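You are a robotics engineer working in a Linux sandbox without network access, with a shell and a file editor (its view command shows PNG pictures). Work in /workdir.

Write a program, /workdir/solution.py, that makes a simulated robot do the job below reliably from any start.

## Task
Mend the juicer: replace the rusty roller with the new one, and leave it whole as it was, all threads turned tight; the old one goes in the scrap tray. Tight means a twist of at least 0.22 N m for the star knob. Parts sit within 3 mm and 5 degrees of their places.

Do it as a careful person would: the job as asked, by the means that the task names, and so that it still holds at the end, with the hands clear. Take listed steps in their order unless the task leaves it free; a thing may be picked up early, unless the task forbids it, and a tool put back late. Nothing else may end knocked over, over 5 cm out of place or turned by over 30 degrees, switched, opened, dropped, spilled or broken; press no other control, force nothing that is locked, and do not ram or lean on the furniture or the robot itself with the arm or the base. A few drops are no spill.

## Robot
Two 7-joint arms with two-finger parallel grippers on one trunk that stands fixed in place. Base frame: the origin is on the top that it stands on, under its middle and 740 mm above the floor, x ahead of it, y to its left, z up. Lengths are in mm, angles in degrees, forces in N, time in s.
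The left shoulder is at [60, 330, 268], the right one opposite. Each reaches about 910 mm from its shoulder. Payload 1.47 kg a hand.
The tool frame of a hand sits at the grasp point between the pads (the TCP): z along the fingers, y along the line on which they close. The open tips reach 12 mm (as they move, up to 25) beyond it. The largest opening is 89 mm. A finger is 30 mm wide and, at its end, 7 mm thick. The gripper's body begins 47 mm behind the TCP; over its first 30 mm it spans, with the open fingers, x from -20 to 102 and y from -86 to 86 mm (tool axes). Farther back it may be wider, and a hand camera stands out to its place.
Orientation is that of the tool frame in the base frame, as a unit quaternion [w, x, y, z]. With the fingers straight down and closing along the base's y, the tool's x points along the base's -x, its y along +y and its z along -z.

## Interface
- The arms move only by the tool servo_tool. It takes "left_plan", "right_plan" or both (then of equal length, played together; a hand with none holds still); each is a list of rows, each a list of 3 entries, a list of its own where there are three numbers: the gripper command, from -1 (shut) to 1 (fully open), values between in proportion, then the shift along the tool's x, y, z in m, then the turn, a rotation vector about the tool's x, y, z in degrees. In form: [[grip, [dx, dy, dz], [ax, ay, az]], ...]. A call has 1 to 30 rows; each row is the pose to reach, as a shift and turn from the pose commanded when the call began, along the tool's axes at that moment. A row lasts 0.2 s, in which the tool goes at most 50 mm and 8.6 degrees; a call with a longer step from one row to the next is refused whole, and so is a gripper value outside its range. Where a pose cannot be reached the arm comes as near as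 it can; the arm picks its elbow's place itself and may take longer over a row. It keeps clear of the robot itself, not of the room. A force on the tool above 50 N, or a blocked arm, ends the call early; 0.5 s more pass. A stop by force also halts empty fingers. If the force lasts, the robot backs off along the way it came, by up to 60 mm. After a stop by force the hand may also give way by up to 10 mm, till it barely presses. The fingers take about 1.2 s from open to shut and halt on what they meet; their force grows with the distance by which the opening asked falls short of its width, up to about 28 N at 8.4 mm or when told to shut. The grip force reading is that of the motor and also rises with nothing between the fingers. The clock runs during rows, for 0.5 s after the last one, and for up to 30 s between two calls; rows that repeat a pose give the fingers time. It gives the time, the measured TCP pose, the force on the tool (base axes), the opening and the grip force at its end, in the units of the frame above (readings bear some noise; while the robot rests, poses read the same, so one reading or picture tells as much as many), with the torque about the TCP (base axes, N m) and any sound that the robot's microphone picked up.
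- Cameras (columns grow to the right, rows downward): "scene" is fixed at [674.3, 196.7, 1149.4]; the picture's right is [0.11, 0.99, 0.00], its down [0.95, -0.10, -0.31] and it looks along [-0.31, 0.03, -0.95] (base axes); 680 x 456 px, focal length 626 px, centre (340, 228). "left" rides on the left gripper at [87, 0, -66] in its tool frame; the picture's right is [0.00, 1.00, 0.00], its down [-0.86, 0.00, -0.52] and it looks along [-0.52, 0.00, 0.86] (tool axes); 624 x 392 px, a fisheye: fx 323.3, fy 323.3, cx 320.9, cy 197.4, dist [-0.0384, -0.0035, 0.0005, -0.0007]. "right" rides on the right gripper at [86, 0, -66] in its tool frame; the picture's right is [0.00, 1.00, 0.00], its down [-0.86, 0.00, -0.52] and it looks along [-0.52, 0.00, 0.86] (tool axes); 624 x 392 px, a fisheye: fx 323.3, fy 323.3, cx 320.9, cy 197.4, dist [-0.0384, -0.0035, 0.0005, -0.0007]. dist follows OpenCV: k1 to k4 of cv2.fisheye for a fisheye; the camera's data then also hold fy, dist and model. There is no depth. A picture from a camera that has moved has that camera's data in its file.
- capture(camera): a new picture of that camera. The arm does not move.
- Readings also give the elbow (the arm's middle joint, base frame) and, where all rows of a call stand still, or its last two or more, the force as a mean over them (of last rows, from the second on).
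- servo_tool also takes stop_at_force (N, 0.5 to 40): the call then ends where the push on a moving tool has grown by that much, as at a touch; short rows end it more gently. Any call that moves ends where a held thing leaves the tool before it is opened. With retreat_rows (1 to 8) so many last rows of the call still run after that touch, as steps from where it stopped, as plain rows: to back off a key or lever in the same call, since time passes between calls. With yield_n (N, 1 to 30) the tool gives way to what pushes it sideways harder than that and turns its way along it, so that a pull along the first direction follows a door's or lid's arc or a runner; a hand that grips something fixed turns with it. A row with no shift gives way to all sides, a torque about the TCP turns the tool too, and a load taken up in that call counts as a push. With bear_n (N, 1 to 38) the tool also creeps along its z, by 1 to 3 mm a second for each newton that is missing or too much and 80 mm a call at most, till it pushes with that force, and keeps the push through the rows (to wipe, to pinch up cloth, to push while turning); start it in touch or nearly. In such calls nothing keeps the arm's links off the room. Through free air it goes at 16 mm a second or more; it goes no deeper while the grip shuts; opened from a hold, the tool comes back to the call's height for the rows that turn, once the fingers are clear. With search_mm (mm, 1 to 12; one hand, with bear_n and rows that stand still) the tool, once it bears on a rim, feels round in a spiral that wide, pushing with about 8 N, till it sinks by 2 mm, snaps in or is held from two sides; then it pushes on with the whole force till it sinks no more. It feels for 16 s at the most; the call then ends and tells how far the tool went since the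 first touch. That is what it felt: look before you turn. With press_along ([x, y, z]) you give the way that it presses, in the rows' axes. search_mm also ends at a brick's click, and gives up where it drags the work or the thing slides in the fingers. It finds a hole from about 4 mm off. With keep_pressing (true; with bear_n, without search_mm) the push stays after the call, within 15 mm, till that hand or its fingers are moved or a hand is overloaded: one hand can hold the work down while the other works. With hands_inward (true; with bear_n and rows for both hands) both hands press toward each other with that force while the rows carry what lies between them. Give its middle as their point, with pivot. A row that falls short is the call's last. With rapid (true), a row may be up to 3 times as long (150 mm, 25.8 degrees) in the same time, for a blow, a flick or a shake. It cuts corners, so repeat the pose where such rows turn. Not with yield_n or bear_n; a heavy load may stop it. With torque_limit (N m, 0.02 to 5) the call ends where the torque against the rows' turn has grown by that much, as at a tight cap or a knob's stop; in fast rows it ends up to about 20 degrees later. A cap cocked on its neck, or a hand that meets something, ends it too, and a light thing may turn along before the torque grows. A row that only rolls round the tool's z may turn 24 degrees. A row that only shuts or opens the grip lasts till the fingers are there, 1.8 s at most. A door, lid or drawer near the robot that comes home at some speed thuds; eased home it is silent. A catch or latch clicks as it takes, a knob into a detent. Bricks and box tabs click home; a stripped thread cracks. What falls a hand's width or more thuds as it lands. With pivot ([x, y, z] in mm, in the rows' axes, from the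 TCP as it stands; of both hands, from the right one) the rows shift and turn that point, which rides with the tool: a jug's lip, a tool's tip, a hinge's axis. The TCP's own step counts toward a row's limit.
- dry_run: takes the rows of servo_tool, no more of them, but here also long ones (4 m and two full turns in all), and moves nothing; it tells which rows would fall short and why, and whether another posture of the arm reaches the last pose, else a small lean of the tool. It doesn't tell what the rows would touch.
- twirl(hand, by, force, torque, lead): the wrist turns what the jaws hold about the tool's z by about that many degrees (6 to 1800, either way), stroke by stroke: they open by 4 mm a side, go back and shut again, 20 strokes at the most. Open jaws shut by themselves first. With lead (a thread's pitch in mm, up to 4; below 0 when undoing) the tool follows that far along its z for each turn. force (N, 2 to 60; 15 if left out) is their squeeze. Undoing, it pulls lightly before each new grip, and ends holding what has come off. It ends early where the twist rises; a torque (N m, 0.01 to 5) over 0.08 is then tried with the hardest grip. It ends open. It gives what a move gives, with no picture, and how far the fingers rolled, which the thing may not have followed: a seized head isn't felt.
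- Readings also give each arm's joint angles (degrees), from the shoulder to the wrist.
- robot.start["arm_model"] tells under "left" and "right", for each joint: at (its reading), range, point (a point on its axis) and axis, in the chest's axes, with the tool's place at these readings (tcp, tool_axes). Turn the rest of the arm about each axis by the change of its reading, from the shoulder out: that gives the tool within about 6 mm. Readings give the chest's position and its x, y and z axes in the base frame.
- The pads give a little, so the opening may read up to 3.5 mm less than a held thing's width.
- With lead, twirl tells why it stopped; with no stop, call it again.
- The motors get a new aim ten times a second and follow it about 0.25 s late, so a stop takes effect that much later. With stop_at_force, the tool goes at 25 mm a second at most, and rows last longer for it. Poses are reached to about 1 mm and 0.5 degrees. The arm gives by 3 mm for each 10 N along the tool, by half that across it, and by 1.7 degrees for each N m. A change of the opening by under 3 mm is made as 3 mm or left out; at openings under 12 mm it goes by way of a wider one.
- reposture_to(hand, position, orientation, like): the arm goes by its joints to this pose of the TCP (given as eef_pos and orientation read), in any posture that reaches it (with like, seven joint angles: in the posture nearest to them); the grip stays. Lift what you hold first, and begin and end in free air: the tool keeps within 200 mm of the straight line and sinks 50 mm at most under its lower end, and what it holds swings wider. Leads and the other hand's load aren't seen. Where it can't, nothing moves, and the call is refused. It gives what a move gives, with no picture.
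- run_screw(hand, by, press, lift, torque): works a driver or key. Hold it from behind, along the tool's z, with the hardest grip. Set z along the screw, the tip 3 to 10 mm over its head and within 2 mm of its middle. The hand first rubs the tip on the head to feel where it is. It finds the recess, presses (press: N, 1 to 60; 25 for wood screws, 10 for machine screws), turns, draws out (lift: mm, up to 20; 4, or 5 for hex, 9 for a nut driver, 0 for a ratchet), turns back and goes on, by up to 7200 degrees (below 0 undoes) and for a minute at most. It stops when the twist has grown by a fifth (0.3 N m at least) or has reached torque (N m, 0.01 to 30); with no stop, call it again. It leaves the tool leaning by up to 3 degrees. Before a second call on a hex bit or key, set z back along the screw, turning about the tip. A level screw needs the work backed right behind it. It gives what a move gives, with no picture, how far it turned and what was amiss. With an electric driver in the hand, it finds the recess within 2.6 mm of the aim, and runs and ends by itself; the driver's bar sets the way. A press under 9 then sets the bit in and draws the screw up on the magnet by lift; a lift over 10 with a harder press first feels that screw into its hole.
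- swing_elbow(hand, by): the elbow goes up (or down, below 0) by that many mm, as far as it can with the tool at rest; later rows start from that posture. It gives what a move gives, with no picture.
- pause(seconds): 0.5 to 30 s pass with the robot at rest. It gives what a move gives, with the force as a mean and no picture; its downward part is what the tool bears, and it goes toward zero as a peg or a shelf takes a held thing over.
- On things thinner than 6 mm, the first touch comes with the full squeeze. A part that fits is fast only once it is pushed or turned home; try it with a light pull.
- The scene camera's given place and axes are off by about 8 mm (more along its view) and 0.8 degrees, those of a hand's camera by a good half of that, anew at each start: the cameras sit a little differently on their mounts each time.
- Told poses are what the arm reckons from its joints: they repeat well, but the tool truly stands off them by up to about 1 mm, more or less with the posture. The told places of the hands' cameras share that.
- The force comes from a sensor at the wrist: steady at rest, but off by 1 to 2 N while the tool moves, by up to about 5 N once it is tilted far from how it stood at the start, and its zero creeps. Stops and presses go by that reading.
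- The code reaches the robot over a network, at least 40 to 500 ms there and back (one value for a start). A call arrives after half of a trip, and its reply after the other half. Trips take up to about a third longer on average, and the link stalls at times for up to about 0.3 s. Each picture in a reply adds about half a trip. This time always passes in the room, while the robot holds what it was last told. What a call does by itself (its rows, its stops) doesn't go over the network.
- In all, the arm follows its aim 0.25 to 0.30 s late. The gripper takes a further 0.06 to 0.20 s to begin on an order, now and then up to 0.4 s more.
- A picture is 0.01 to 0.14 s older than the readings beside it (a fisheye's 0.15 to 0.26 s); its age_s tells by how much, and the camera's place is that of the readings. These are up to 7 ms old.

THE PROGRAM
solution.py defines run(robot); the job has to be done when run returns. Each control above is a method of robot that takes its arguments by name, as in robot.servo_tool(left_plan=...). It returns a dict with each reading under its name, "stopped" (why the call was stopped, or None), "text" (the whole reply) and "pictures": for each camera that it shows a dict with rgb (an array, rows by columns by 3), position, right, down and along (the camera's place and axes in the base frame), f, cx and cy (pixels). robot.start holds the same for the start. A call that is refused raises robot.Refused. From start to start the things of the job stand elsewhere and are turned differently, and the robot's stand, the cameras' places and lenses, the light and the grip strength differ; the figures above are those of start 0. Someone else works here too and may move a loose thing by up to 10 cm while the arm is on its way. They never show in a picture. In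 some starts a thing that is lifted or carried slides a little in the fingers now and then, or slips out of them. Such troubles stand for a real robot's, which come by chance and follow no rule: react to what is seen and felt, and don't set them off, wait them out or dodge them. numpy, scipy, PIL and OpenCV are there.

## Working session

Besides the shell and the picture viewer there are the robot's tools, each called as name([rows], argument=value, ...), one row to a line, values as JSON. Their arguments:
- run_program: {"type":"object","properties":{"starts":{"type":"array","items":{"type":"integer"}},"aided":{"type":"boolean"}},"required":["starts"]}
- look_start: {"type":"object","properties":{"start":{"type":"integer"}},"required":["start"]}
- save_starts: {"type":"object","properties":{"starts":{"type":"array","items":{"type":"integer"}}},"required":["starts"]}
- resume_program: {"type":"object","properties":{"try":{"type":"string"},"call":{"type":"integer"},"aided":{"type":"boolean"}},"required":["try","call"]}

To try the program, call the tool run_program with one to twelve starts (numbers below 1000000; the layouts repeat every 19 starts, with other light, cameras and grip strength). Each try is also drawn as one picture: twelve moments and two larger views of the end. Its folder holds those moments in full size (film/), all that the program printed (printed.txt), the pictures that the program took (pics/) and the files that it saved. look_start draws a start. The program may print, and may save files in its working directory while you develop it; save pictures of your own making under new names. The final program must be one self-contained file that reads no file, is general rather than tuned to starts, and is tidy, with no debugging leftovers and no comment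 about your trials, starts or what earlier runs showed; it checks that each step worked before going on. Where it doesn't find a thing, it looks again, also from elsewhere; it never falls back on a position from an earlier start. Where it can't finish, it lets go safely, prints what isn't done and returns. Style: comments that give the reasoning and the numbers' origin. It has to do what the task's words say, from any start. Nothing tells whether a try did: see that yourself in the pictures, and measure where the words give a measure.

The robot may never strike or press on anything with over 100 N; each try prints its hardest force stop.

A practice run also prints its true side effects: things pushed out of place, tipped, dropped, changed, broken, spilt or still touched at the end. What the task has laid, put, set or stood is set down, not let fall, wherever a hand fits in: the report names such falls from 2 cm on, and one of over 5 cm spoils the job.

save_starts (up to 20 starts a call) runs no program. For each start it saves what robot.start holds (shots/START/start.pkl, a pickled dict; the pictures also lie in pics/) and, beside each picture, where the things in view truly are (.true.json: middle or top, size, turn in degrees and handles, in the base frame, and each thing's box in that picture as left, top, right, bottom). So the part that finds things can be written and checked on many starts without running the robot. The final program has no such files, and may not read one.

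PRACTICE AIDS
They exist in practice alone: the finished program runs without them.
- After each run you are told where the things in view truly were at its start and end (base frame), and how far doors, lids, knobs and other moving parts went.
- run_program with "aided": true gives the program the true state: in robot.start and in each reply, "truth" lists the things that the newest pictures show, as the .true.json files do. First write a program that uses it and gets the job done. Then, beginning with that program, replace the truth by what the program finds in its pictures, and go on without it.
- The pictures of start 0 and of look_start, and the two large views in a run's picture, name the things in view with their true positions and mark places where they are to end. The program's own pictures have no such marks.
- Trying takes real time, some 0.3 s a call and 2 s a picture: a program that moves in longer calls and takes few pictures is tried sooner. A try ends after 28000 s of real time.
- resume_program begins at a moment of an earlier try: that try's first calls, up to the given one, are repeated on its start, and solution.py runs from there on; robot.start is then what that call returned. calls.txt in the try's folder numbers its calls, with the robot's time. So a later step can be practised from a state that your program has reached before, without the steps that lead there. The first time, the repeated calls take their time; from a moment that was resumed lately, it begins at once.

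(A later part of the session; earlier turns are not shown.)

```bash
cd /workdir && sed -n 1,330p src/t_job.py
```

```text
# ---------------------------------------------------------------------------
# Handling: taking a part, and leaving it somewhere
# ---------------------------------------------------------------------------

class Handling(Bench):

    def reach_for(self, part, suits=None, endwise=False):
        """Brings the open hand round a part; False if no grasp will do."""
        arm, part.endwise = self.arm, endwise
        for attempt in range(6):
            if part.pose is None:
                self.seek(part)
            arm.jaws = part.opening
            grasp = arm.go_above(part.grasps(arm), part.rise, self.solids(), part.opening, suits)
            if grasp is None:
                return False
            # If it was found again twice, the close views that miss it are just poor ones.
            if self.descend(part, grasp, attempt > 1):
                return True
            arm.feel(raised(arm.at, grasp[2] + part.rise - arm.at[2]), 15.0)
        raise Trouble(f"the hand could not get round the {part.name}")

    def descend(self, part, grasp, trusting):
        """Comes down in two steps and looks before each, since someone may move the part meanwhile."""
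        planned = part.pose
        for height in (part.rise / 2, 0):
            if not self.locate(part, [self.look()]) and not trusting:
                part.lose(planned.p)
                return False
            shift, swivel = part.pose.p - planned.p, part.swivel(planned)
            if np.linalg.norm(shift) > 6 or abs(swivel) > 8:
                return False
            if self.arm.feel(raised(grasp, height) + (*shift, swivel, 0), 5.0):
                part.lose(planned.p)
                return False
        return True

    def pick_up(self, part):
        """Grips and lifts; the pads give by up to 3.5 mm, and they bring a loose thing to their middle."""
        arm, opening, seated = self.arm, part.opening, part.in_place
        if seated and part.grip is None:
            part.home = part.pose
        arm.grip(0.0)
        if not part.width - 4.5 < arm.opening < part.width + 2:
            arm.grip(opening)
            part.lose(part.pose.p)
            raise Trouble(f"the fingers did not shut on the {part.name}")
        self.hold(part)
        # A roller leaves the juicer above its neighbours' pins.
        self.lift(135 if seated and isinstance(part, Roller) else 40)

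    def take(self, part):
        if self.held is not part:
            if not self.reach_for(part):
                part.lose(part.pose.p)
                raise Trouble(f"the {part.name} is out of reach")
            self.pick_up(part)

    def move_into_open(self, roller):
        """Lays a roller where it can be taken better. One that has rolled up against something
        leaves room for the fingers only at its ends."""
        if not (self.reach_for(roller) or self.reach_for(roller, endwise=True)):
            roller.lose(roller.pose.p)
            raise Trouble(f"the {roller.name} is out of reach")
        self.pick_up(roller)
        self.put_down()

    def hold(self, part):
        grip = part.taken(self.arm.pose.inverse() * part.pose)
        self.held, part.pose, self.arm.load_width = part, None, self.arm.opening
        self.set_grip(grip.shifted((0, -grip((0, HANDLE_Y * (part is self.plate), part.middle))[1], 0)))
        dbg("grip", part.name, part.grip.p, part.grip.R[:, 2])
        dbg_held(self)  # DEV

    def set_grip(self, grip):
        self.held.grip, self.arm.load = grip, placed(self.held.model, grip)

    def check_grip(self):
        """Measures how the thing sits in the fingers now.

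        Its weight may have pulled it down between the pads. One view can hardly tell that from a
        slide sideways or a turn, so these are believed only where they fit clearly better.
        """
        arm, part = self.arm, self.held
        self.robot.tag = "held"  # DEV
        view = self.look()
        self.robot.tag = ""  # DEV
        view.fingers = placed(finger_solids(arm.opening), arm.pose)
        pose, frame = arm.pose * part.grip, upright(arm.pose((0, 0, 12)), heading_of(arm.pose))
        model, scenery = placed(part.looks(), frame.inverse() * pose), self.solids(seen=True)
        sunk, turned = (fit([view], model, frame, slack, scenery, (16, 12, 8, 5, 3, 2))
                        for slack in ((0, 0, 8, 0, 0, 0), (3, 0.5, 8, 0.5, 5, 1)))
        moved, share = turned if turned[1] > sunk[1] + 0.2 else sunk
        dbg("in hand", part.name, frame.local(sunk[0].p), round(sunk[1], 2), "|", frame.local(turned[0].p), turn_vector(frame.R.T @ turned[0].R), round(turned[1], 2))
        if share > part.sure:
            self.set_grip(arm.pose.inverse() * moved * frame.inverse() * pose)
        dbg_held(self)  # DEV

    def let_go(self, pose):
        """Opens by 6 mm a side and rises clear; the part should then have this pose."""
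        arm, part = self.arm, self.held
        part.pose, self.held, arm.load = pose, None, []
        arm.grip(part.width + 13)
        self.lift(part.rise)

    def lift(self, by):
        """Straight up; 18 N is over three times the heaviest part's weight."""
        if self.arm.feel(raised(self.arm.at, by), 18.0):
            raise Trouble("something caught on the way up")

    @staticmethod
    def resting(part, grip, place, heading, lean=0):
        """The stance in which a held part stands with its foot at this place, or lies on it."""
        tilt = lean if part.endwise else wrap(lean - slant(grip))
        pose = hand_pose((0, 0, 0), heading, tilt) * grip
        under = pose((0, 0, part.foot))
        if lean or part.endwise:
            under = (*pose((0, 0, part.middle))[:2], lowest(placed(part.model, pose)))
        return stance(place - under, heading, tilt)

    def plate_heading(self, yaw):
        """The heading that gives the held plate this yaw."""
        plate = self.plate
        return yaw - (pose_of(self.resting(plate, plate.grip, np.zeros(3), 0.0)) * plate.grip).yaw

    def free_spots(self, part):
        """Frames on the bench with room for the part, near the juicer but not crowded, the best first."""
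        arm = self.arm
        things = [solid for solid in self.solids(part) if solid.paint != "wood"] + arm.column()
        if part is not self.plate and self.plate.in_place:
            # The plate is the hardest to find room for, so its spot is kept free.
            things += [solid for spot in itertools.islice(self.free_spots(self.plate), 1) for solid in placed(PLATE, spot)]
        # The hand will need room round the new roller and the block.
        things += [post(*other.pose.p[:2], 75, (0, 100), "unsure") for other in (self.new, self.block)
                   if other.pose is not None and other is not part]
        grid = self.juicer([(x, y, 0) for x in range(-440, 441, 20) for y in range(-240, 361, 20)])
        reach = np.linalg.norm((grid - arm.foot)[:, :2], axis=1)
        best_reach = 370 if isinstance(part, Roller) else np.clip(reach, 260, 480)
        cost = np.linalg.norm((grid - self.juicer.p)[:, :2], axis=1) + 3 * np.abs(reach - best_reach)
        discs, spots = np.array(part.footprint, float), []
        for yaw in (0, 45, -45, 90, -90) if part is self.plate else (0,):
            centres = grid[:, None] + upright((0, 0, 0), self.juicer.yaw + yaw)(discs * (1, 1, 0))
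            room = np.min([clearance(things, centres + z * UP, discs[:, 2]) for z in (10, 60, 110, 250)], (0, 2))
            room = np.minimum(room, (self.juicer.local(centres)[..., 1] - discs[:, 2]).min(1) - BENCH[1][0] - 30)
            spots += [(cost[i] + 4 * max(70 - room[i], 0) + abs(yaw), i, yaw)
                      for i in np.flatnonzero((room > 15) & (reach > 215) & (reach < 600))]
        ring = np.array([(0.0, 0.0, 0.0)] + [0.7 * level(angle) for angle in range(0, 360, 60)])
        outline, offered = np.vstack([(x, y, 0) + radius * ring for x, y, radius in discs]), []
        for _, i, yaw in sorted(spots):
            if all(np.linalg.norm(grid[i] - place) > 45 or yaw != other for place, other in offered):
                offered.append((grid[i], yaw))
                spot = upright(grid[i], self.juicer.yaw + yaw)
                if self.bare(spot(outline), self.views).mean() > 0.8:
                    yield spot

    def parking_stances(self):
        """Ways to leave the held part on the bench: upright if the hand can tilt so far, else lying."""
        arm, part = self.arm, self.held
        spots = list(itertools.islice(self.free_spots(part), 25))
        for lean, spot in itertools.product(part.leans, spots):
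            if part is self.plate:
                headings = [self.plate_heading(spot.yaw)]
            elif lean or part.endwise or abs(slant(part.grip)) > 25:
                # Across the arm's reach, a tilted hand can come from either side.
                headings = [arm.outward(spot.p) + by for by in (90, -90, 45, -45, 0)]
            else:
                headings = arm.headings(spot.p, 45)
            for heading in headings:
                goal = self.resting(part, part.grip, spot.p, heading, lean)
                # A knob that is held by the pads' corners has to drop its last few mm.
                drop = max(0.0, 3 - arm.gaps([goal], placed(ROOM[:1], self.juicer), part.width, [])[0])
                if drop < 9:
                    yield raised(goal, drop)

    def park(self):
        """Sets the held part down on a free piece of the bench."""
        arm, part = self.arm, self.held

        def leads_on(goal, joints):
            """What is left lying should lie so that the next grip can stand it up."""
            left = copy.copy(part)
            left.pose, left.endwise = pose_of(goal) * part.grip, False
            return left.standing or any(arm.approaches(
                left.grasps(arm)[:part.righting], part.rise, self.solids(), left.opening, [],
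                start=raised(goal, 45), joints=joints))

        stances = list(self.parking_stances())
        goal = arm.go_above(stances, 45, self.solids(), part.width + 13, leads_on)
        if goal is None:
            goal = arm.go_above(stances, 45, self.solids(), part.width + 13)
        if goal is None:
            raise Trouble(f"there is no room to put the {part.name} down")
        # It may have sunk in the fingers by a centimetre or more.
        height = arm.touch_down(goal, 4.0, 20.0)
        dbg("parked", part.name, height, goal[3:])
        if not -8 < height < 20:
            raise Trouble(f"the {part.name} did not come to rest on the bench")
        pose = pose_of(arm.at) * part.grip
        pose = pose.shifted(-lowest(placed(part.model, pose)) * UP)
        self.let_go(upright(pose.p * (1, 1, 0), pose.yaw) if pose.R[2, 2] > 0.98 else pose)
        if not (self.locate(part, [self.look()]) if part.standing else self.inspect(part)):
            part.lose(pose.p)

    def insert(self, seat, headings, rise, lead):
        """Lowers the held part till its foot is at the seat; False if the hand can't get there.

        It enters its hole over the last lead mm. On the rim it would stop by that much too high.
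        """
        arm, part = self.arm, self.held
        goals = [self.resting(part, part.grip, seat, heading) for heading in headings]
        goal = arm.go_above(goals, rise, self.solids(), part.width + 13)
        if goal is None:
            return False
        for height in (rise, lead + 8):
            if height < rise and arm.feel(raised(goal, height), 5.0):
                raise Trouble(f"the {part.name} met something above its place")
            self.check_grip()
            goal = self.resting(part, part.grip, seat, self.plate_heading(part.home.yaw) if part is self.plate else goal[3])
        arm.feel(raised(goal, lead + 3), 5.0)
        height = arm.touch_down(goal, 7.0, lead + 3)
        dbg("depth", height, arm.pose.p - goal[:3])
        if height > part.play:
            arm.call(arm.rows([arm.aim] * 3), arm.aim, bear_n=12, search_mm=5)
            height = arm.touch_down(raised(arm.at, goal[2] - arm.at[2]), 7.0, lead)
            dbg("searched", height, arm.pose.p - goal[:3])
        if abs(height) > part.play:
            raise Trouble(f"the {part.name} did not go into its place")
        return True

    def stand_in_block(self):
        """Leaves the held roller upright in the block's hole, if the hand can."""
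        part = self.held
        if part.endwise or self.block.pose is None or not self.insert(self.hole, self.arm.headings(self.hole), 50, PIN):
            return False
        self.let_go(upright(self.hole - part.foot * UP))
        return True

    @property
    def hole(self):
        return self.block.pose((0, 0, BLOCK_TOP - PIN))

    def put_down(self):
        if not (isinstance(self.held, Roller) and self.stand_in_block()):
            self.park()

    def recover(self, trouble):
        """Gets the hand back into free air, and notes a part that has fallen."""
        arm, part = self.arm, self.held
        if isinstance(trouble, Lost) and part:
            part.lose(arm.pose.p)
            self.held, arm.load = None, []
            arm.grip(part.width + 13)
        elif not part and arm.jaws < arm.opening - 3:
            arm.grip(arm.opening + 12)
        obstacles = self.solids()
        for by in (135, 80, 40):
            path = blend([arm.at, raised(arm.at, min(by, max(20, 270 - arm.at[2])))], 20.0, 8.0)
            if arm.trace(arm.joints, path, obstacles)[0] is not None and arm.gaps(path[-1:], obstacles, load=[])[0] > 0:
                arm.feel(path[-1], 25.0)
                break
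        arm.unwind(obstacles)


def slant(grip):
    """By how much a held part hangs toward the camera's side of the fingers."""
    x, _, z = -grip.R[:, 2]
    return math.degrees(math.atan2(x, z))


# ---------------------------------------------------------------------------
# The job. Each step starts from what is known, so it can be tried again.
# ---------------------------------------------------------------------------

class Job(Handling):
    laid = False  # whether the rusty roller was set down in the tray

    def wind_back(self, knob, way):
        """Turns the open hand on a knob to the start of a stroke; gives the stroke's angle."""
        arm = self.arm
        low, high = arm.roll_range(self.solids(knob), knob.opening)
        first, last = (low, high)[::way]
        if first:
            arm.roll(first, 0.0)
        arm.move(stance((*knob.home.p[:2], knob.pose.p[2] + KNOB_GRIP), arm.at[3]))
        return last - first

    def unscrew(self, knob):
        """Turns the knob anticlockwise till a pull of 4 mm brings it along.

        While the thread holds, that pull takes 5 N or more.
        """
        arm, turned = self.arm, 0
        if knob.grip is None:
            knob.home = upright((*knob.pose.p[:2], knob.home.p[2]))
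        while turned < 2 * 360 * THREAD:
            angle = self.wind_back(knob, 1)
            if angle < 30:
                break
            free, arm.jaws = arm.force[2], 0.0
            arm.roll(angle, angle / 360, pull=4.0)
            turned += angle
            knob.pose = knob.home.shifted(min(THREAD, knob.pose.p[2] - knob.home.p[2] + angle / 360) * UP)
            dbg("stroke", angle, turned, "pull", arm.force[2] - free)
            if abs(arm.opening - knob.width) > 4:
                knob.lose(knob.home.p)
                break
            if arm.force[2] - free > -2 and knob.pose.p[2] > knob.home.p[2] + THREAD / 3:
                knob.pose = upright((*knob.home.p[:2], arm.pose.p[2] - KNOB_GRIP))
                self.hold(knob)
                self.lift(25)
                return
            arm.grip(knob.opening - 4)
        raise Trouble("a star knob does not come off")

    def stand_up(self, knob):
        """A fallen knob needs a quarter turn or two, and first a move if it lies badly."""
        for _ in range(5):
            if self.held is knob:
                self.park()
            if knob.pose is None:
                self.seek(knob)
            if knob.in_place or knob.standing and knob.pose.p[2] < 3:
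                return
            self.take(knob)
        raise Trouble("a star knob could not be stood up")

    def take_off(self, knob):
        for _ in range(3):
```

```bash
cd /workdir && sed -n 330,610p src/t_job.py; cat dev/e8.py; cat dev/ed.py; cat dev/tr.sh dev/st.sh dev/trc.sh
```

```text
        for _ in range(3):
            self.stand_up(knob)
            if not knob.in_place:
                return
            if not self.reach_for(knob):
                raise Trouble("a star knob is out of reach")
            if knob.in_place:
                self.unscrew(knob)
        raise Trouble("a star knob is still on its stud")

    def put_on(self, knob):
        """Sets the knob on its stud, where the thread begins."""
        if self.held is not knob:
            self.stand_up(knob)
        if not knob.in_place:
            self.take(knob)
            start = knob.home.shifted(THREAD * UP)
            if not self.insert(start.p, self.arm.headings(start.p), 30, STUD_TOP - KNOB_SEAT - THREAD):
                raise Trouble("a star knob can't be brought to its stud")
            self.let_go(start)

    def screw_on(self, knob):
        """Runs the knob down till it is snug, and has the robot tighten it.

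        The twist is 0.05 N m on the free thread and then rises by 0.017 for each degree.
        The last strokes are slower, as the stop comes 0.3 s late.
        """
        arm = self.arm
        self.put_on(knob)
        if not (self.reach_for(knob) and knob.in_place):
            raise Trouble("a star knob did not stay on its stud")
        for _ in range(int(2 * 360 * THREAD / 90)):
            angle, gap = self.wind_back(knob, -1), knob.pose.p[2] - knob.home.p[2]
            arm.grip(0.0)
            if abs(arm.opening - knob.width) > 4:
                knob.lose(knob.home.p)
                break
            # The hand leads the thread by 0.7 mm, a push of about 3 N that makes it catch.
            snug = arm.roll(angle, angle / 360 - 0.7, 23 if gap > 2 else 11, torque_limit=0.12)
            knob.pose = knob.home.shifted(max(0.0, gap + angle / 360) * UP)
            dbg("on", angle, gap, snug, arm.force, arm.torque)
            arm.grip(knob.opening - 4)
            if snug and self.tighten(knob):
                self.lift(knob.rise)
                knob.pose = knob.home
                if self.locate(knob, [self.look()]) and knob.in_place:
                    return
                knob.lose(knob.home.p)
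                break
        raise Trouble("a star knob did not get tight")

    def tighten(self, knob):
        """0.4 N m leaves a good margin over the 0.22 asked, and is about half of what the pads can pass on."""
        arm = self.arm
        low, high = arm.roll_range(self.solids(knob), knob.opening)
        arm.roll(min(high, (low + high) / 2 + 30), 0.0)
        stopped = arm.order("twirl", hand=arm.hand, by=60, force=28, torque=0.4, lead=1.0)
        dbg("twirl", stopped, low, high, heading_of(arm.aim), heading_of(arm.pose))
        arm.aim = arm.pose
        arm.grip(knob.opening)
        return "torque asked" in (stopped or "")

    def lift_plate(self):
        self.take(self.plate)
        self.park()

    def refit_plate(self):
        plate = self.plate
        self.take(plate)
        if not self.insert(plate.home.p, [self.plate_heading(plate.home.yaw)], 45, STUD_TOP - PLATE_SEAT + 1):
            raise Trouble("the cheek plate can't be brought to its place")
        self.let_go(plate.home)
        self.confirm(plate)

    def confirm(self, part):
        """Sees that a part has stayed in its place in the juicer."""
        if not (self.locate(part, [self.look()]) and part.in_place or self.inspect(part) and part.in_place):
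            part.lose(part.home.p)
            raise Trouble(f"the {part.name} is not in its place")

    def find_tray(self):
        tray = self.tray
        views = [] if tray.pose is None else self.look_down_on(tray.pose.p, (230, 280, 330), (-40, 40, 0), 2)
        if not (views and self.locate(tray, views)):
            tray.lose(self.juicer.p if tray.pose is None else tray.pose.p)
            self.seek(tray)
        return views

    def swings(self, grip):
        """Paths that set a held roller's lower pin on the tray's floor and swing round it till it lies.

        The roller pivots between the pads, so the hand keeps its tilt. With each path come the roller's leans.
        """
        tray, pad = self.tray.pose, np.array([0.0, 0.0, 14.0])
        for skew, side, way, held in itertools.product((0, 15, -15, 30, -30), (0, 180), (1, -1), (grip, grip * HALF_TURN)):
            along = level(tray.yaw + side + skew)
            heading, hangs = bearing(way * along), slant(held)
            length = (pad - held((0, 0, self.old.foot))) @ held.R[:, 2]
            for tilt in (way * 90 - hangs, way * 30, way * 18, way * 42, -way * 18, -way * 30):
                first = way * (hangs + tilt)
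                if -40 < tilt < 58 and 15 <= first <= 90.1:
                    path, leans = [], np.radians(np.linspace(first, 90, int(90.1 - first) // 3 + 1))
                    for cos, sin in zip(np.cos(leans), np.sin(leans)):
                        # It rests on the pin's rounded end, and at last on the body's rim.
                        height = max(length * cos + 4 * sin, (length - PIN) * cos + 22 * sin)
                        point = tray((0, 0, 4)) + (60 - length * sin) * along + height * UP
                        path.append(stance(hand_pose(point, heading, tilt)(-pad), heading, tilt))
                    yield path, way * leans

    def free_swings(self, grip, **state):
        """Those swings that the arm can get to, follow and rise from."""
        arm, obstacles = self.arm, self.solids(self.old)
        for path, leans in self.swings(grip):
            clear = [raised(path[-1], by) for by in (25, 50, 80)]
            if (arm.spans(path) and arm.gaps(path + clear, obstacles, 57, []).min() > 2 and arm.route(
                    raised(path[0], 50), obstacles, path[::5] + [path[-1], clear[-1]], opening=self.old.width,
                    load=placed(self.old.model, grip), **state)):
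                yield path, leans

    def lay_in_tray(self):
        arm, part, tray, self.laid = self.arm, self.held, self.tray, False
        for _ in range(3):
            planned = tray.pose
            for path, leans in self.free_swings(part.grip):
                if arm.travel(raised(path[0], 50), self.solids(), path[::5] + [path[-1], raised(path[-1], 80)]):
                    break
            else:
                raise Trouble("the scrap tray is out of reach")
            if not self.locate(tray, [self.look()]):
                self.find_tray()
            if np.linalg.norm(tray.pose.p - planned.p) < 8 and abs(wrap(2 * (tray.pose.yaw - planned.yaw))) < 16:
                break
        else:
            raise Trouble("the scrap tray does not stay in one place")
        sunk = arm.touch_down(path[0], 4.0, 20.0)
        dbg("tray touch", sunk, path[0][3:], len(path))
        if not -8 < sunk < 25:
            raise Trouble("the tray's floor was not felt")
        # A roller that has sunk in the fingers swings on a longer arm.
        longer, along = sunk / max(math.cos(leans[0]), 0.5), level(path[0][3])
        path = [five + (*longer * (math.cos(lean) * UP - (math.sin(lean) - math.sin(leans[0])) * along), 0, 0)
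                for five, lean in zip(path, leans)]
        arm.play(path[1:], stop_at_force=20)
        dbg("swung", arm.force, arm.pose.p - path[-1][:3])
        if len(path) > 1 and arm.pose.p[2] > path[-1][2] + 12:
            raise Trouble("the rusty roller did not lie down in the tray")
        self.laid = True
        self.let_go(pointing(tray.pose((0, 0, 26)), along))

    def scrap(self):
        """A roller that has fallen into the tray is taken up again and laid there, if it can be."""
        part = self.old

        def leads_to_tray(grasp, joints):
            grip = part.taken(pose_of(grasp).inverse() * part.pose)
            return part.in_place or any(self.free_swings(grip, start=raised(grasp, 40), joints=joints))

        self.find_tray()
        for _ in range(2):
            if self.held is not part and not (self.laid and self.tray.holds(part)):
                if self.reach_for(part, leads_to_tray):
                    self.pick_up(part)
                elif not self.tray.holds(part):
                    self.move_into_open(part)
        if self.held is part:
            self.lay_in_tray()
        self.check_tray()

    def check_tray(self):
        part, views = self.old, self.find_tray()
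        if not (views and self.locate(part, views)):
            part.lose(self.tray.pose.p)
            self.seek(part)
        if not self.tray.holds(part):
            raise Trouble("the rusty roller is not in the scrap tray")

    def fit_new_roller(self):
        """Straight into the juicer if it can be held nearly upright, else by way of the block."""
        arm, part = self.arm, self.new
        part.home = self.old.home
        bush, sides = part.home((0, 0, part.foot)), part.ring_headings(arm)

        def leads_to(seat, headings, rise, steepest):
            def suits(grasp, joints):
                grip = part.taken(pose_of(grasp).inverse() * part.pose)
                goals = [self.resting(part, grip, seat, heading) for heading in headings]
                return abs(slant(grip)) < steepest and any(arm.approaches(
                    goals, rise, self.solids(part), part.width + 13, placed(part.model, grip),
                    start=raised(grasp, 40), joints=joints))
            return suits

        for _ in range(5):
            if self.held is not part:
                if not self.reach_for(part, leads_to(bush, sides, 135, 26)):
                    if self.block.pose is None:
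                        self.seek(self.block)
                    if not self.reach_for(part, leads_to(self.hole, arm.headings(self.hole, 30), 50, 59)):
                        self.move_into_open(part)
                        continue
                self.pick_up(part)
            if abs(slant(part.grip)) < 30 and self.insert(bush, sides, 135, PIN):
                self.let_go(part.home)
                return self.confirm(part)
            self.put_down()
        raise Trouble("the new roller can't be brought to its place")

    def insist(self, step):
        """Tries a step up to six times. A grip that has failed twice is given up for a new one."""
        failures = []
        while True:
            try:
                if failures:
                    self.recover(failures[-1])
                if self.held and (len(failures) in (2, 4) or self.held.endwise):
                    self.put_down()
                return step()
            except Trouble as trouble:
                dbg("TROUBLE", trouble, [f.name for f in _tb.extract_tb(trouble.__traceback__)][1:])
                failures.append(trouble)
                if len(failures) == 6:
                    raise

    def leave_rusty_roller(self):
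        """Someone may have been at the tray meanwhile."""
        try:
            self.check_tray()
        except Trouble:
            self.scrap()

    def steps(self):
        first, second = self.knobs
        return [("finding the juicer and its parts", self.survey),
                ("taking off the first star knob", lambda: self.take_off(first)),
                ("taking off the second star knob", lambda: self.take_off(second)),
                ("lifting off the cheek plate", self.lift_plate),
                ("putting the rusty roller in the scrap tray", self.scrap),
                ("fitting the new roller", self.fit_new_roller),
                ("putting the cheek plate back", self.refit_plate),
                ("tightening the first star knob", lambda: self.screw_on(first)),
                ("tightening the second star knob", lambda: self.screw_on(second)),
                ("seeing that the rusty roller is still in the tray", self.leave_rusty_roller)]

    def give_up(self, trouble):
        """Leaves nothing in the hand; where no proper place is to be had, it is set down on what is below."""
        for leave in (self.put_down, self.set_down_here):
            try:
                self.recover(trouble)
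                if self.held:
                    leave()
            except Trouble as further:
                trouble = further

    def set_down_here(self):
        self.arm.feel(raised(self.arm.at, -self.arm.at[2]), 5.0)
        self.let_go(None)


def run(robot):
    robot = Recorder(robot)  # DEV
    job = Job(robot)
    steps = job.steps()
    for index, (_, step) in enumerate(steps):
        dbg("STEP", _)
        try:
            job.insist(step)
        except Trouble as trouble:
            job.give_up(trouble)
            print(f"Stopped, because {trouble}. Not done: {'; '.join(name for name, _ in steps[index:])}.")
            dbg("GAVE UP", trouble)
            return
    print("The juicer is mended, and the rusty roller is in the scrap tray.")
    dbg("DONE")

# ---- experiment: deliberate drops while carrying ----
_run=run
def run(robot):
    rng=np.random.default_rng(int(robot.start['pictures']['scene']['rgb'].sum())%100000)
    S={'left':None,'n':0,'count':{}}
    _hold,_move=Handling.hold,Arm.move
    def hold(self,part):
        _hold(self,part)
        c=S['count'].get(part.name,0); most={'star knob':3,'cheek plate':0}.get(part.name,1)
        S['left']=int(rng.integers(3,16)) if c<most and rng.random()<0.6 else None; S['part']=part.name
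    def move(self,*corners,step=40.0):
        if self.load and S['left'] is not None:
            st=blend([self.near(corners[0]),*corners],step,8.0)
            if len(st)>S['left']:
                k=S['left']; S['left']=None; S['count'][S['part']]=S['count'].get(S['part'],0)+1
                if k>0: self.play(st[:k])
                self.load=[]; self.grip(self.opening+20); dbg('DROPPED',S['part'],self.at)
                raise Lost('dropped on purpose')
            S['left']-=len(st)
        return _move(self,*corners,step=step)
    Handling.hold,Arm.move=hold,move
    _run(robot)
def sub(p,a,b,n=1):
    p='/workdir/'+p; s=open(p).read(); assert s.count(a)>=1,(p,a); open(p,'w').write(s.replace(a,b) if n==0 else s.replace(a,b,n))
def span(p,a,b,new):
    """replace from a (inclusive) to b (exclusive)"""
    p='/workdir/'+p; s=open(p).read(); i=s.index(a); j=s.index(b,i+1) if b else len(s); open(p,'w').write(s[:i]+new+s[j:])
K,M,P,R,T,F,B,G='src/k_kin.py','src/m_arm.py','src/p_parts.py','src/r_bench.py','src/t_job.py','src/f_vision.py','src/b_things.py','src/a_geometry.py'
#!/bin/bash
# tr.sh RUN : trace without the robot calls
grep -v '^  #' /workdir/runs/$1/trace.txt | grep -v '^stroke' | sed -e 's/array//g' -e 's/np.float64//g' | tr -s ' ' | cut -c1-${W:-210}
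#!/bin/bash
# st.sh RUN 'from regex' 'to regex'
/workdir/dev/tr.sh $1 | awk -v a="$2" -v b="$3" '$0~a{p=1} p&&b!=""&&$0~b{exit} p' | sed -e 's/\[ /[/g' -e 's/ \]/]/g' -e 's/ ,/,/g' -e 's/\([0-9]\.[0-9][0-9]\)[0-9]*/\1/g' -e 's/^locate //' | uniq
#!/bin/bash
# trc.sh RUN from to : calls in a range
awk -v a=$2 -v b=$3 '/^  #/{n=substr($1,2)+0} n>=a&&n<=b' /workdir/runs/$1/trace.txt | sed -e 's/ q=\[[^]]*\]//' -e "s/{'stop_at_force': \([0-9.]*\)}/f\1/" -e 's/array//g' -e 's/np.float64//g' -e 's/stopped in row \([0-9]*\) ([a-z]* hand)/\1/' | tr -s ' ' | cut -c1-${W:-230}
```

```bash
cd /workdir && cat dev/rec.py; ls runs/021_start12; dev/st.sh 021_start13 'DROPPED rusty|DROPPED new' '' | head -50
```

```text
# ---- development recorder (not part of the final program) ----
import pickle as _pickle, time as _time, traceback as _tb
np.set_printoptions(precision=2, suppress=True, linewidth=170)
_LOG=open('trace.txt','w')
def dbg(*a): print(*a,file=_LOG,flush=True)
class Recorder:
    def __init__(s, robot):
        s._r=robot; s.start=robot.start; s.Refused=robot.Refused; s.n=0; s.f=open('log.pkl','wb'); s.truth=robot.start.get('truth')
        s.tag=''; s.t=0; s._dump('start',{},robot.start)
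    def _dump(s,name,k,rep):
        rep=dict(rep); 
        if rep.get('pictures'):
            rep['pictures']={c:{**{a:b for a,b in p.items() if a!='rgb'},'png':cv2.imencode('.png',p['rgb'])[1].tobytes()} for c,p in rep['pictures'].items()}
        _pickle.dump((name,k,rep,getattr(s,'tag','')),s.f); s.f.flush()
    def __getattr__(s,name):
        fn=getattr(s._r,name)
        def call(**k):
            s.n+=1
            rep=fn(**k)
            if rep.get('truth'): s.truth=rep['truth']
            s._dump(name,k,rep)
            st=[f.name for f in _tb.extract_stack()[:-1] if f.name not in('call','play','order','insist','<lambda>','run','<module>','_run','main','_run_code','_run_module_as_main')][-4:]
            h='left' if 'left_plan' in k or k.get('hand')=='left' else 'right'
            if h+'_eef_pos' in rep and name!='dry_run':
                s.t=rep['t']
                w,x,y,z=rep[h+'_orientation']; P=Frame(rep[h+'_eef_pos'],Rotation.from_quat([x,y,z,w]).as_matrix())
                o={a:b for a,b in k.items() if not a.endswith('_plan') and a!='hand'}
                dbg(f"  #{s.n} {'' if name=='servo_tool' else name} t={rep['t']:.1f} {'/'.join(st)} {h[0]} n={len(k.get(h+'_plan',[]))} {o or ''} p={P.p} h={heading_of(P):.1f} ti={tilt_of(P):.1f} F={np.array(rep.get(h+'_mean force',rep[h+'_ft_force']))} T={np.array(rep[h+'_wrist_torque'])} op={rep[h+'_opening']} gf={rep[h+'_grasp_force']} q={np.round(rep[h+'_joint angles']).astype(int)}"+(f" STOP {rep['stopped'][:45]}" if rep['stopped'] else '')+(' SHORT' if 'out of reach' in rep['text'] else '')+''.join(' SOUND '+l for l in rep['text'].split('\n') if 'sound' in l.lower() or 'heard' in l.lower()))
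            elif name=='dry_run':
                if 'fall short' in rep['text']: dbg(f"  #{s.n} dry {rep['text'][:260]!r}")
            else: dbg(f"  #{s.n} {name} {k} {'/'.join(st)}")
            return rep
        return call
def _mid(part): return {'star knob':(0,0,14),'cheek plate':(0,6.5,22)}.get(part.name,(0,0,0))
def _near(job,p): return min([t for t in job.robot.truth if 'centre' in t],key=lambda t:np.linalg.norm(t['centre']-p))
def dbg_held(job):
    if not job.robot.start.get('truth'): return
    arm,part=job.arm,job.held; mid=_mid(part); t=_near(job,arm.pose(part.grip(mid)))
    dbg('   held err',arm.pose.local(t['centre'])-part.grip(mid),'tilt',t['tilt'],'slant',round(slant(part.grip),1))
def dbg_err(job,part,pose):
    if not job.robot.start.get('truth') or pose is None or not part.handled: return ''
    p=pose(_mid(part)); t=_near(job,p); return f"err {(p-t['centre']).round(1)} {t['name'][:6]} tilt {t['tilt']}"
calls.txt
film
film.png
log.pkl
pics
printed.txt
solution.py
trace.txt
DROPPED rusty roller [298.01 258.84 295. 16.85 1.87]
TROUBLE dropped on purpose ['scrap', 'lay_in_tray', 'travel', 'move']
scrap tray 2 4 [0.57, 0.57, 0.29, 0.23] (([-258.54, 16.54, 0.]), ([0., 0., 1.]), -180.0) 0.3 
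rusty roller 2 20 [0.82, 0.76, 0.76, 0.7, 0.65] (([57.02, 21.11, 63.82]), ([-0.26, -0.97, 0.01]), -22.6) None err [-0.8 -1.3 -0.2] rusty tilt 90
rusty roller 3 21 [0.84, 0.82, 0.72, 0.71, 0.7] (([56.65, 20.69, 64.07]), ([0.26, 0.97, 0.01]), 116.3) 0.6 err [-0.9 -0.8 0.1] rusty tilt 90
rusty roller 1 5 [0.64, 0.3, 0.3, 0.24, 0.23] (([56.65, 20.92, 64.07]), ([0.26, 0.97, 0.01]), 110.1) 0.2 err [-0.7 -0.9 0.1] rusty tilt 90
rusty roller 1 3 [0.65, 0.22, 0.11] (([57.05, 21.52, 64.07]), ([0.25, 0.97, 0.01]), 112.9) 0.7 err [-0.6 -1.6 0.1] rusty tilt 90
TROUBLE the fingers did not shut on the rusty roller ['scrap', 'move_into_open', 'pick_up']
scrap tray 2 4 [0.59, 0.59, 0.25, 0.18] (([-259.01, 16.52, 0.]), ([0., 0., 1.]), -180.0) 0.5 
rusty roller 2 20 [0.75, 0.75, 0.73, 0.73, 0.4] (([56.82, 21.74, 63.13]), ([0.25, 0.97, 0.]), 80.6) None err [-0.3 -0.6 -0.9] rusty tilt 90
rusty roller 3 21 [0.8, 0.77, 0.69, 0.69, 0.69] (([56.59, 21.77, 64.09]), ([0.25, 0.97, 0.02]), 91.3) 1.0 err [-0.1 -0.5 0.1] rusty tilt 90
rusty roller 1 5 [0.64, 0.3, 0.28, 0.26, 0.23] (([56.49, 21.62, 64.09]), ([0.25, 0.97, 0.02]), 91.6) 0.2 err [-0.1 -0.3 0.1] rusty tilt 90
rusty roller 1 3 [0.66, 0.23, 0.12] (([56.74, 21.93, 64.09]), ([0.24, 0.97, 0.02]), 94.2) 0.4 err [-0.1 -0.7 0.1] rusty tilt 90
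TROUBLE the fingers did not shut on the rusty roller ['scrap', 'move_into_open', 'pick_up']
scrap tray 2 4 [0.6, 0.59, 0.26, 0.19] (([-259.1, 16.79, 0.]), ([0., 0., 1.]), -180.0) 0.3 
rusty roller 2 20 [0.77, 0.76, 0.76, 0.74, 0.74] (([56.78, 22.2, 63.27]), ([-0.25, -0.97, 0.]), -101.2) None err [-0.9 -0.9 -0.7] rusty tilt 90
rusty roller 3 21 [0.83, 0.82, 0.7, 0.7, 0.7] (([56.6, 22.13, 63.88]), ([0.25, 0.97, 0.01]), 82.4) 0.6 err [-0.8 -0.8 -0.1] rusty tilt 90
rusty roller 1 5 [0.59, 0.27, 0.26, 0.22, 0.0] (([56.41, 21.78, 63.88]), ([0.25, 0.97, 0.01]), 77.2) 0.4 err [-0.9 -0.4 -0.1] rusty tilt 90
rusty roller 1 4 [0.66, 0.22, 0.12, 0.09] (([56.7, 22.77, 63.88]), ([0.25, 0.97, 0.01]), 82.5) 1.0 err [-0.5 -1.3 -0.1] rusty tilt 90
TROUBLE the fingers did not shut on the rusty roller ['scrap', 'move_into_open', 'pick_up']
scrap tray 2 4 [0.58, 0.58, 0.29, 0.21] (([-258.77, 16.72, 0.]), ([0., 0., 1.]), 180.0) 0.3 
rusty roller 2 20 [0.77, 0.77, 0.76, 0.76, 0.62] (([56.57, 22.58, 62.89]), ([0.25, 0.97, 0.01]), 78.5) None err [-0.5 -0. -1.1] rusty tilt 90
rusty roller 3 21 [0.8, 0.78, 0.68, 0.68, 0.68] (([56.43, 22.65, 63.77]), ([0.24, 0.97, 0.01]), 101.0) 0.9 err [-0.3 -0. -0.2] rusty tilt 90
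rusty roller 1 5 [0.61, 0.24, 0.22, 0.22, 0.0] (([56.48, 22.37, 63.77]), ([0.23, 0.97, 0.01]), 102.0) 0.3 err [-0.6 0.2 -0.2] rusty tilt 90
rusty roller 1 3 [0.67, 0.21, 0.09] (([56.8, 23.03, 63.77]), ([0.24, 0.97, 0.01]), 105.8) 0.7 err [-0.3 -0.5 -0.2] rusty tilt 90
TROUBLE the fingers did not shut on the rusty roller ['scrap', 'move_into_open', 'pick_up']
scrap tray 2 4 [0.61, 0.6, 0.32, 0.19] (([-258.58, 16.66, 0.]), ([0., 0., 1.]), 179.9) 0.2 
rusty roller 2 20 [0.76, 0.75, 0.74, 0.38, 0.35] (([56.64, 23.4, 63.28]), ([0.24, 0.97, 0.02]), 21.5) None err [0. -0.7 -0.7] rusty tilt 90
rusty roller 3 21 [0.8, 0.78, 0.7, 0.68, 0.68] (([56.38, 23.1, 63.93]), ([0.24, 0.97, 0.01]), 52.6) 0.8 err [0. -0.3 -0.1] rusty tilt 90
rusty roller 1 5 [0.65, 0.26, 0.24, 0.2, 0.0] (([56.44, 23.35, 63.93]), ([0.25, 0.97, 0.01]), 45.3) 0.3 err [0.1 -0.5 -0.1] rusty tilt 90
rusty roller 1 3 [0.66, 0.23, 0.09] (([56.65, 23.66, 63.93]), ([0.24, 0.97, 0.01]), 48.8) 0.4 err [0.2 -0.9 -0.1] rusty tilt 90
TROUBLE the fingers did not shut on the rusty roller ['scrap', 'move_into_open', 'pick_up']
GAVE UP the fingers did not shut on the rusty roller
```

```bash
cd /workdir && grep -n "pick_up" runs/021_start13/trace.txt | grep '#' | cut -c1-260 | tail -8; echo; grep -n "pick_up" runs/021_start3/trace.txt | grep '#' | cut -c1-260 | tail -6; echo; dev/st.sh 021_start3 'DROPPED rusty|DROPPED new' '' | head -10
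```

```text
395:  #372  t=734.4 scrap/move_into_open/pick_up/grip l n=1  p=[286.5 198.5  88.5] h=30.9 ti=-0.1 F=[-0.45  0.12  1.01] T=[-0.04 -0.19  0.01] op=80.1 gf=27.7 q=[ 28 -28   3 168   2  39  60]
396:  #373  t=735.8 scrap/move_into_open/pick_up/grip l n=1  p=[286.5 198.5  88.5] h=30.9 ti=-0.1 F=[-0.26 -0.09  0.6 ] T=[ 0.04 -0.08 -0.02] op=88.9 gf=0.0 q=[ 28 -28   3 169   2  39  60]
434:  #414  t=803.0 scrap/move_into_open/pick_up/grip l n=1  p=[286.3 198.   87.8] h=30.6 ti=-0.4 F=[-0.43  0.03  0.59] T=[ 0.15 -0.07 -0.05] op=80.1 gf=27.5 q=[ 27 -28   3 168   3  39  59]
435:  #415  t=804.5 scrap/move_into_open/pick_up/grip l n=1  p=[286.3 197.9  87.7] h=30.6 ti=-0.3 F=[-0.24 -0.02 -0.04] T=[ 0.03 -0.07 -0.01] op=88.9 gf=0.1 q=[ 27 -28   3 168   3  39  59]
469:  #452  t=866.6 scrap/move_into_open/pick_up/grip l n=1  p=[287.  198.1  88.3] h=31.1 ti=0.3 F=[-0.27 -0.32  0.51] T=[ 0.01 -0.15  0.01] op=80.1 gf=27.8 q=[ 28 -28   3 169   2  39  60]
470:  #453  t=867.8 scrap/move_into_open/pick_up/grip l n=1  p=[287.  198.1  88.2] h=31.1 ti=0.3 F=[-0.43 -0.35  0.18] T=[ 0.06 -0.1  -0.02] op=88.9 gf=0.1 q=[ 28 -28   3 169   2  39  60]
508:  #494  t=935.3 scrap/move_into_open/pick_up/grip l n=1  p=[287. 197.  88.] h=31.3 ti=0.1 F=[-0.46 -0.04  0.79] T=[ 0.12 -0.08 -0.05] op=80.1 gf=28.0 q=[ 28 -28   3 168   2  39  60]
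509:  #495  t=936.7 scrap/move_into_open/pick_up/grip l n=1  p=[287. 197.  88.] h=31.3 ti=0.1 F=[-0.4  -0.22  0.47] T=[ 0.05 -0.11 -0.03] op=88.9 gf=0.1 q=[ 28 -28   3 168   2  39  60]

319:  #298  t=569.8 scrap/move_into_open/pick_up/grip l n=1  p=[343.5 217.8  44.6] h=-45.6 ti=-15.0 F=[-0.44 -1.1   0.72] T=[ 0.29 -0.13 -0.01] op=80.0 gf=27.2 q=[ 31   0  -6 150  -8  44 -15]
320:  #299  t=570.9 scrap/move_into_open/pick_up/grip l n=1  p=[343.5 217.8  44.6] h=-45.6 ti=-15.0 F=[-0.35 -1.18  0.51] T=[ 0.19 -0.05 -0.05] op=88.8 gf=0.1 q=[ 31   0  -6 150  -8  44 -15]
356:  #338  t=631.3 scrap/move_into_open/pick_up/grip l n=1  p=[342.7 217.6  45.2] h=-46.7 ti=-15.1 F=[ 0.09 -1.44  0.83] T=[ 0.33 -0.17 -0.04] op=80.4 gf=27.7 q=[ 27   0  -2 150  -8  44 -15]
357:  #339  t=632.6 scrap/move_into_open/pick_up/grip l n=1  p=[342.7 217.6  45.2] h=-46.7 ti=-15.1 F=[-0.51 -1.7   0.74] T=[ 0.24 -0.1  -0.06] op=88.8 gf=0.0 q=[ 27   0  -2 150  -8  44 -15]
390:  #374  t=689.7 scrap/move_into_open/pick_up/grip l n=1  p=[343.3 216.8  46.2] h=-48.8 ti=-15.1 F=[-0.67 -1.02  0.77] T=[ 0.21 -0.16 -0.07] op=81.7 gf=28.0 q=[ 24   0   1 150  -9  44 -16]
391:  #375  t=691.0 scrap/move_into_open/pick_up/grip l n=1  p=[343.3 216.8  46.2] h=-48.8 ti=-15.1 F=[-0.63 -1.04  0.57] T=[ 0.17 -0.08 -0.04] op=88.8 gf=0.0 q=[ 24   0   1 150  -9  44 -16]

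DROPPED rusty roller [259.23 247.36 295. 28.05 12.86]
TROUBLE dropped on purpose ['scrap', 'lay_in_tray', 'travel', 'move']
scrap tray 2 4 [0.51, 0.51, 0.35, 0.25] (([-257.59, 22.11, 0.]), ([0., 0., 1.]), 0.5) 0.2 
rusty roller 2 20 [0.88, 0.87, 0.85, 0.74, 0.74] (([-52.32, -72.19, 22.]), ([1., -0.02, 0.]), -86.5) None err [-0.9 -0.4 0.] rusty tilt 90
rusty roller 3 21 [0.67, 0.66, 0.65, 0.57, 0.56] (([-51.86, -72.23, 22.]), ([-1., 0.01, 0.]), -91.2) 0.5 err [-0.5 -0.1 0.] rusty tilt 90
rusty roller 1 4 [0.43, 0.22, 0.15, 0.06] (([-51.64, -72.66, 22.]), ([-1., 0.01, 0.]), -92.4) 0.5 err [-0.1 -0.2 0.] rusty tilt 90
rusty roller 1 3 [0.61, 0.61, 0.07] (([-52.77, -72.22, 22.]), ([-1., 0.02, 0.]), -100.1) 1.2 err [-1.2 -0.7 0.] rusty tilt 90
TROUBLE the fingers did not shut on the rusty roller ['scrap', 'move_into_open', 'pick_up']
scrap tray 2 4 [0.51, 0.5, 0.34, 0.27] (([-257.55, 21.98, 0.]), ([0., 0., 1.]), 0.7) 0.1 
rusty roller 2 20 [0.75, 0.74, 0.66, 0.63, 0.62] (([-52.4, -72.61, 23.99]), ([1., -0.03, 0.07]), 18.1) None err [-0.7 -0.7 2.] rusty tilt 90
```

```bash
cd /workdir && dev/st.sh 021_start12 'DROPPED rusty|DROPPED new' '' | head -14; grep -n "descend" runs/021_start12/trace.txt | grep '#' | grep -v capture | tail -4 | cut -c1-330
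```

```text
DROPPED rusty roller [294.68 256.62 295. 7.52 1.5]
TROUBLE dropped on purpose ['scrap', 'lay_in_tray', 'travel', 'move']
scrap tray 2 4 [0.56, 0.55, 0.33, 0.2] (([-258.91, 18.54, 0.]), ([0., 0., 1.]), 178.8) 0.6 
rusty roller 2 20 [0.83, 0.8, 0.73, 0.7, 0.7] (([62.33, -130.72, 22.]), ([-1., -0.07, 0.]), -101.0) None err [0.8 0.7 -0.] rusty tilt 90
rusty roller 3 21 [0.66, 0.66, 0.66, 0.57, 0.57] (([62.8, -130.88, 22.]), ([-1., -0.07, 0.]), 102.2) 0.5 err [0.4 0.5 -0.] rusty tilt 90
rusty roller 1 3 [0.93, 0.93, 0.93] (([62.82, -131.17, 22.]), ([-1., -0.07, 0.]), 97.9) 0.3 err [0.2 0.7 -0.] rusty tilt 90
rusty roller 2 20 [0.85, 0.85, 0.85, 0.73, 0.73] (([62.52, -131.01, 22.15]), ([-1., -0.06, 0.01]), -91.0) None err [0.5 0.8 0.2] rusty tilt 90
rusty roller 3 21 [0.71, 0.69, 0.61, 0.61, 0.59] (([62.87, -131., 21.98]), ([-1., -0.07, 0.]), -160.8) 0.4 err [0.3 0.6 -0.] rusty tilt 90
rusty roller 1 3 [0.92, 0.92, 0.92] (([63.14, -131.4, 22.]), ([-1., -0.07, 0.]), 95.1) 0.5 err [-0.2 0.6 -0.] rusty tilt 90
rusty roller 2 20 [0.83, 0.82, 0.81, 0.72, 0.72] (([62.19, -130.6, 23.08]), ([-1., -0.05, 0.06]), -161.7) None err [1. 0.8 1.1] rusty tilt 90
rusty roller 3 21 [0.65, 0.64, 0.58, 0.58, 0.57] (([62.51, -130.16, 23.08]), ([-1., -0.03, 0.06]), -162.4) 0.5 err [1.1 0.2 1.1] rusty tilt 90
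rusty roller 1 3 [0.92, 0.91, 0.42] (([62.95, -131.2, 22.]), ([1., 0.07, 0.]), 92.8) 1.6 err [0.1 0.6 0.] rusty tilt 90
rusty roller 2 20 [0.84, 0.83, 0.81, 0.7, 0.7] (([62.65, -130.96, 22.]), ([-1., -0.07, 0.]), -88.8) None err [0.4 0.7 -0.] rusty tilt 90
rusty roller 3 21 [0.72, 0.72, 0.64, 0.64, 0.63] (([62.97, -131.05, 22.]), ([-1., -0.07, 0.]), -87.4) 0.3 err [0.2 0.5 -0.] rusty tilt 90
908:  #958  t=1593.0 scrap/reach_for/descend/feel l n=11 {'stop_at_force': 5.0} p=[178.1 308.8 106.5] h=48.6 ti=-37.1 F=[ 0.1 -0.8  0.6] T=[ 0.15 -0.05 -0.06] op=57.1 gf=0.2 q=[-22 -34   0 170  16  78  19] SHORT
930:  #983  t=1631.1 scrap/reach_for/descend/feel l n=11 {'stop_at_force': 5.0} p=[178.4 309.5 106.9] h=48.9 ti=-36.8 F=[ 0.6 -0.3  0.3] T=[ 0.07  0.04 -0.06] op=57.1 gf=0.1 q=[-13 -35 -10 171  12  77  23] SHORT
955:  #1011  t=1673.3 scrap/reach_for/descend/feel l n=11 {'stop_at_force': 5.0} p=[180.1 309.  104.6] h=47.1 ti=-36.9 F=[ 0.5 -0.1  0.7] T=[ 0.07  0.01 -0.04] op=57.1 gf=0.0 q=[-20 -33   0 170  16  77  18] SHORT
977:  #1036  t=1711.6 scrap/reach_for/descend/feel l n=11 {'stop_at_force': 5.0} p=[178.5 308.7 106.6] h=48.3 ti=-37.0 F=[ 0.3 -0.5  0.4] T=[ 0.12 -0.01 -0.06] op=57.1 gf=0.0 q=[-17 -34  -5 170  14  78  21] SHORT
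```

```bash
cd /workdir && grep -n "STOP" runs/021_start15/trace.txt | cut -c1-300 | grep -v torque_limit | head -20; cat runs/021_start15/printed.txt | tail -20
```

```text
182:  #181  t=322.0 take/reach_for/descend/feel l n=8 {'stop_at_force': 5.0} p=[330.6 183.1  87.7] h=-151.4 ti=53.3 F=[ 4.1 -3.  -0.1] T=[ 0.02  0.19 -0.12] op=46.4 gf=0.1 q=[  10   18   -2  127   29   83 -160] STOP stopped in row 2 (left hand): the force on th
220:  #222  t=395.1 park/go_above/travel/move l n=14  p=[325.8 182.4 108.6] h=-151.4 ti=57.1 F=[ 5.  -1.3 -1.3] T=[-0.14  0.13 -0.21] op=34.0 gf=27.5 q=[   6   16   -1  128   31   88 -166] STOP stopped in row 5 (left hand): the force on th
Stopped, because the star knob is out of reach. Not done: taking off the first star knob; taking off the second star knob; lifting off the cheek plate; putting the rusty roller in the scrap tray; fitting the new roller; putting the cheek plate back; tightening the first star knob; tightening the second star knob; seeing that the rusty roller is still in the tray.
```

```bash
cd /workdir && W=260 dev/trc.sh 021_start15 176 226 | grep -v capture | grep -v reposture
```

```text
 #178 t=319.4 go_above/travel/move/move l n=14 p=[330.9 183.3 90. ] h=-151.3 ti=53.2 F=[ 9.1 -7.5 7.3] T=[ 0.78 0.36 -0.55] op=46.0 gf=0.1
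locate star knob 1 2 [0.87, 0.55] (([ -2.61, 106.6 , 29.33]), ([ 0.01, -0.01, -1. ]), -105.1) 1.0 err [0.9 0. 1.3] star k tilt 180
 #181 t=322.0 take/reach_for/descend/feel l n=8 f5.0 p=[330.6 183.1 87.7] h=-151.4 ti=53.3 F=[ 4.1 -3. -0.1] T=[ 0.02 0.19 -0.12] op=46.4 gf=0.1 STOP 2: the force on th
 #182 t=323.2 stand_up/take/reach_for/feel l n=3 f15.0 p=[330.6 182.1 88.3] h=-151.6 ti=53.4 F=[ 6.09 -5.11 2.98] T=[ 0.32 0.25 -0.31] op=48.4 gf=0.0
 #184 t=327.9 look_down_on/travel/move/move l n=20 p=[319.9 160.4 300.3] h=-79.3 ti=0.8 F=[0.1 0.2 0. ] T=[-0.03 0.02 0.01] op=49.2 gf=0.1
 #189 t=334.1 look_down_on/travel/move/move l n=16 p=[340.7 189.6 299.9] h=19.7 ti=-0.2 F=[0.16 0.06 0.01] T=[-0.02 0. 0.01] op=49.2 gf=0.1
locate star knob 2 44 [0.75, 0.75, 0.66, 0.66, 0.66] (([ -1.68, 106.18, 27. ]), ([ 0., 0., -1.]), -101.8) None err [ 0.1 -0.3 -1. ] star k tilt 180
 #193 t=346.6 look_down_on/travel/move/move l n=20 p=[313. 156.2 187.3] h=-100.2 ti=-0.1 F=[0.1 0.2 0.1] T=[-0.03 0.01 0.01] op=49.2 gf=0.1
 #196 t=349.9 look_down_on/travel/move/move l n=12 p=[338.7 168.1 187.3] h=-30.2 ti=0.0 F=[ 0.03 0.29 -0.19] T=[-0.04 -0.01 0. ] op=49.2 gf=0.1
 #199 t=353.1 look_down_on/travel/move/move l n=12 p=[336.5 197.1 186.6] h=39.9 ti=-0.1 F=[ 0.09 0.07 -0.04] T=[-0.02 0.01 0. ] op=49.2 gf=0.0
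locate star knob 3 47 [0.65, 0.64, 0.64, 0.64, 0.61] (([ -1.81, 106.24, 29.5 ]), ([ 0.01, -0.01, -1. ]), -46.1) 2.5 err [ 0. -0.3 1.5] star k tilt 180
 #203 t=367.6 go_above/travel/move/move l n=14 p=[331.7 191.9 186.9] h=-51.4 ti=26.1 F=[ 0.2 -0.3 -0.8] T=[-0.01 -0.02 0. ] op=49.2 gf=0.0
 #208 t=372.5 go_above/travel/move/move l n=6 p=[330. 189.9 186. ] h=-81.7 ti=34.5 F=[ 0.7 -0.4 -0.9] T=[-0.04 0.06 -0.06] op=49.2 gf=0.1
 #213 t=379.5 go_above/travel/move/move l n=14 p=[330.9 184. 89.4] h=-151.2 ti=53.4 F=[ 8.8 -4.8 5.4] T=[ 0.53 0.35 -0.52] op=46.8 gf=0.2
locate star knob 1 2 [0.88, 0.54] (([ -2.41, 106.44, 29.5 ]), ([ 0.01, -0.01, -1. ]), -44.7) 0.6 err [ 0.6 -0. 1.5] star k tilt 180
 #216 t=383.3 take/reach_for/descend/feel l n=8 f5.0 p=[327. 186.1 60.1] h=-150.4 ti=53.7 F=[ 1.08 1.22 -0.02] T=[-0.11 0.06 0.07] op=47.2 gf=0.1
locate star knob 1 2 [0.86, 0.43] (([ -2.9 , 106.33, 29.5 ]), ([ 0.01, -0.01, -1. ]), -44.7) 0.5 err [0.9 0.4 1.5] star k tilt 180
 #218 t=385.8 take/reach_for/descend/feel l n=8 f5.0 p=[327.2 186.7 32.7] h=-150.0 ti=53.8 F=[ 0.98 1.27 -0.08] T=[-0.13 0.05 0.11] op=47.2 gf=0.0
 #219 t=387.4 stand_up/take/pick_up/grip l n=1 p=[327.3 186.7 32.8] h=-150.0 ti=53.8 F=[0.95 1.33 0.12] T=[-0.12 0.06 0.11] op=34.0 gf=27.7
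grip star knob [ 3.6 -0.07 10.51] [-0.8 0. 0.6]
 held err [-0.66 0.23 1.65] tilt 180 slant 127.1
 #220 t=390.1 take/pick_up/lift/feel l n=10 f18.0 p=[327.3 187. 72.4] h=-150.0 ti=53.8 F=[ 1.08 1.11 -0.34] T=[-0.13 0.08 0.07] op=34.0 gf=27.8
 #222 t=395.1 park/go_above/travel/move l n=14 p=[325.8 182.4 108.6] h=-151.4 ti=57.1 F=[ 5. -1.3 -1.3] T=[-0.14 0.13 -0.21] op=34.0 gf=27.5 STOP 5: the force on th
 #223 t=396.5 go_above/travel/move/grip l n=1 p=[325.3 177.2 108.9] h=-152.7 ti=56.8 F=[ 5.56 -10. -0.99] T=[ 0.15 0.16 -0.39] op=51.2 gf=0.0
DROPPED star knob [ 325.8 182.4 108.6 -151.45 57.14]
TROUBLE dropped on purpose ['<lambda>', 'take_off', 'stand_up', 'park', 'go_above', 'travel', 'move']
 #224 t=397.5 recover/grip l n=1 p=[327. 180. 109.4] h=-151.9 ti=56.9 F=[ 6.57 -9.58 1.66] T=[ 0.24 0.21 -0.37] op=45.6 gf=0.0
 #225 t=402.1 recover/feel l n=20 f25.0 p=[324.6 182.7 208.5] h=-151.1 ti=56.9 F=[ 1.1 1.3 -0.1] T=[-0.13 0.08 0.09] op=47.2 gf=0.1
 #226 t=404.5 recover/feel l n=9 f25.0 p=[324.7 182.5 242.9] h=-151.0 ti=57.0 F=[1.17 1.23 0. ] T=[-0.12 0.09 0.06] op=47.2 gf=0.1
```

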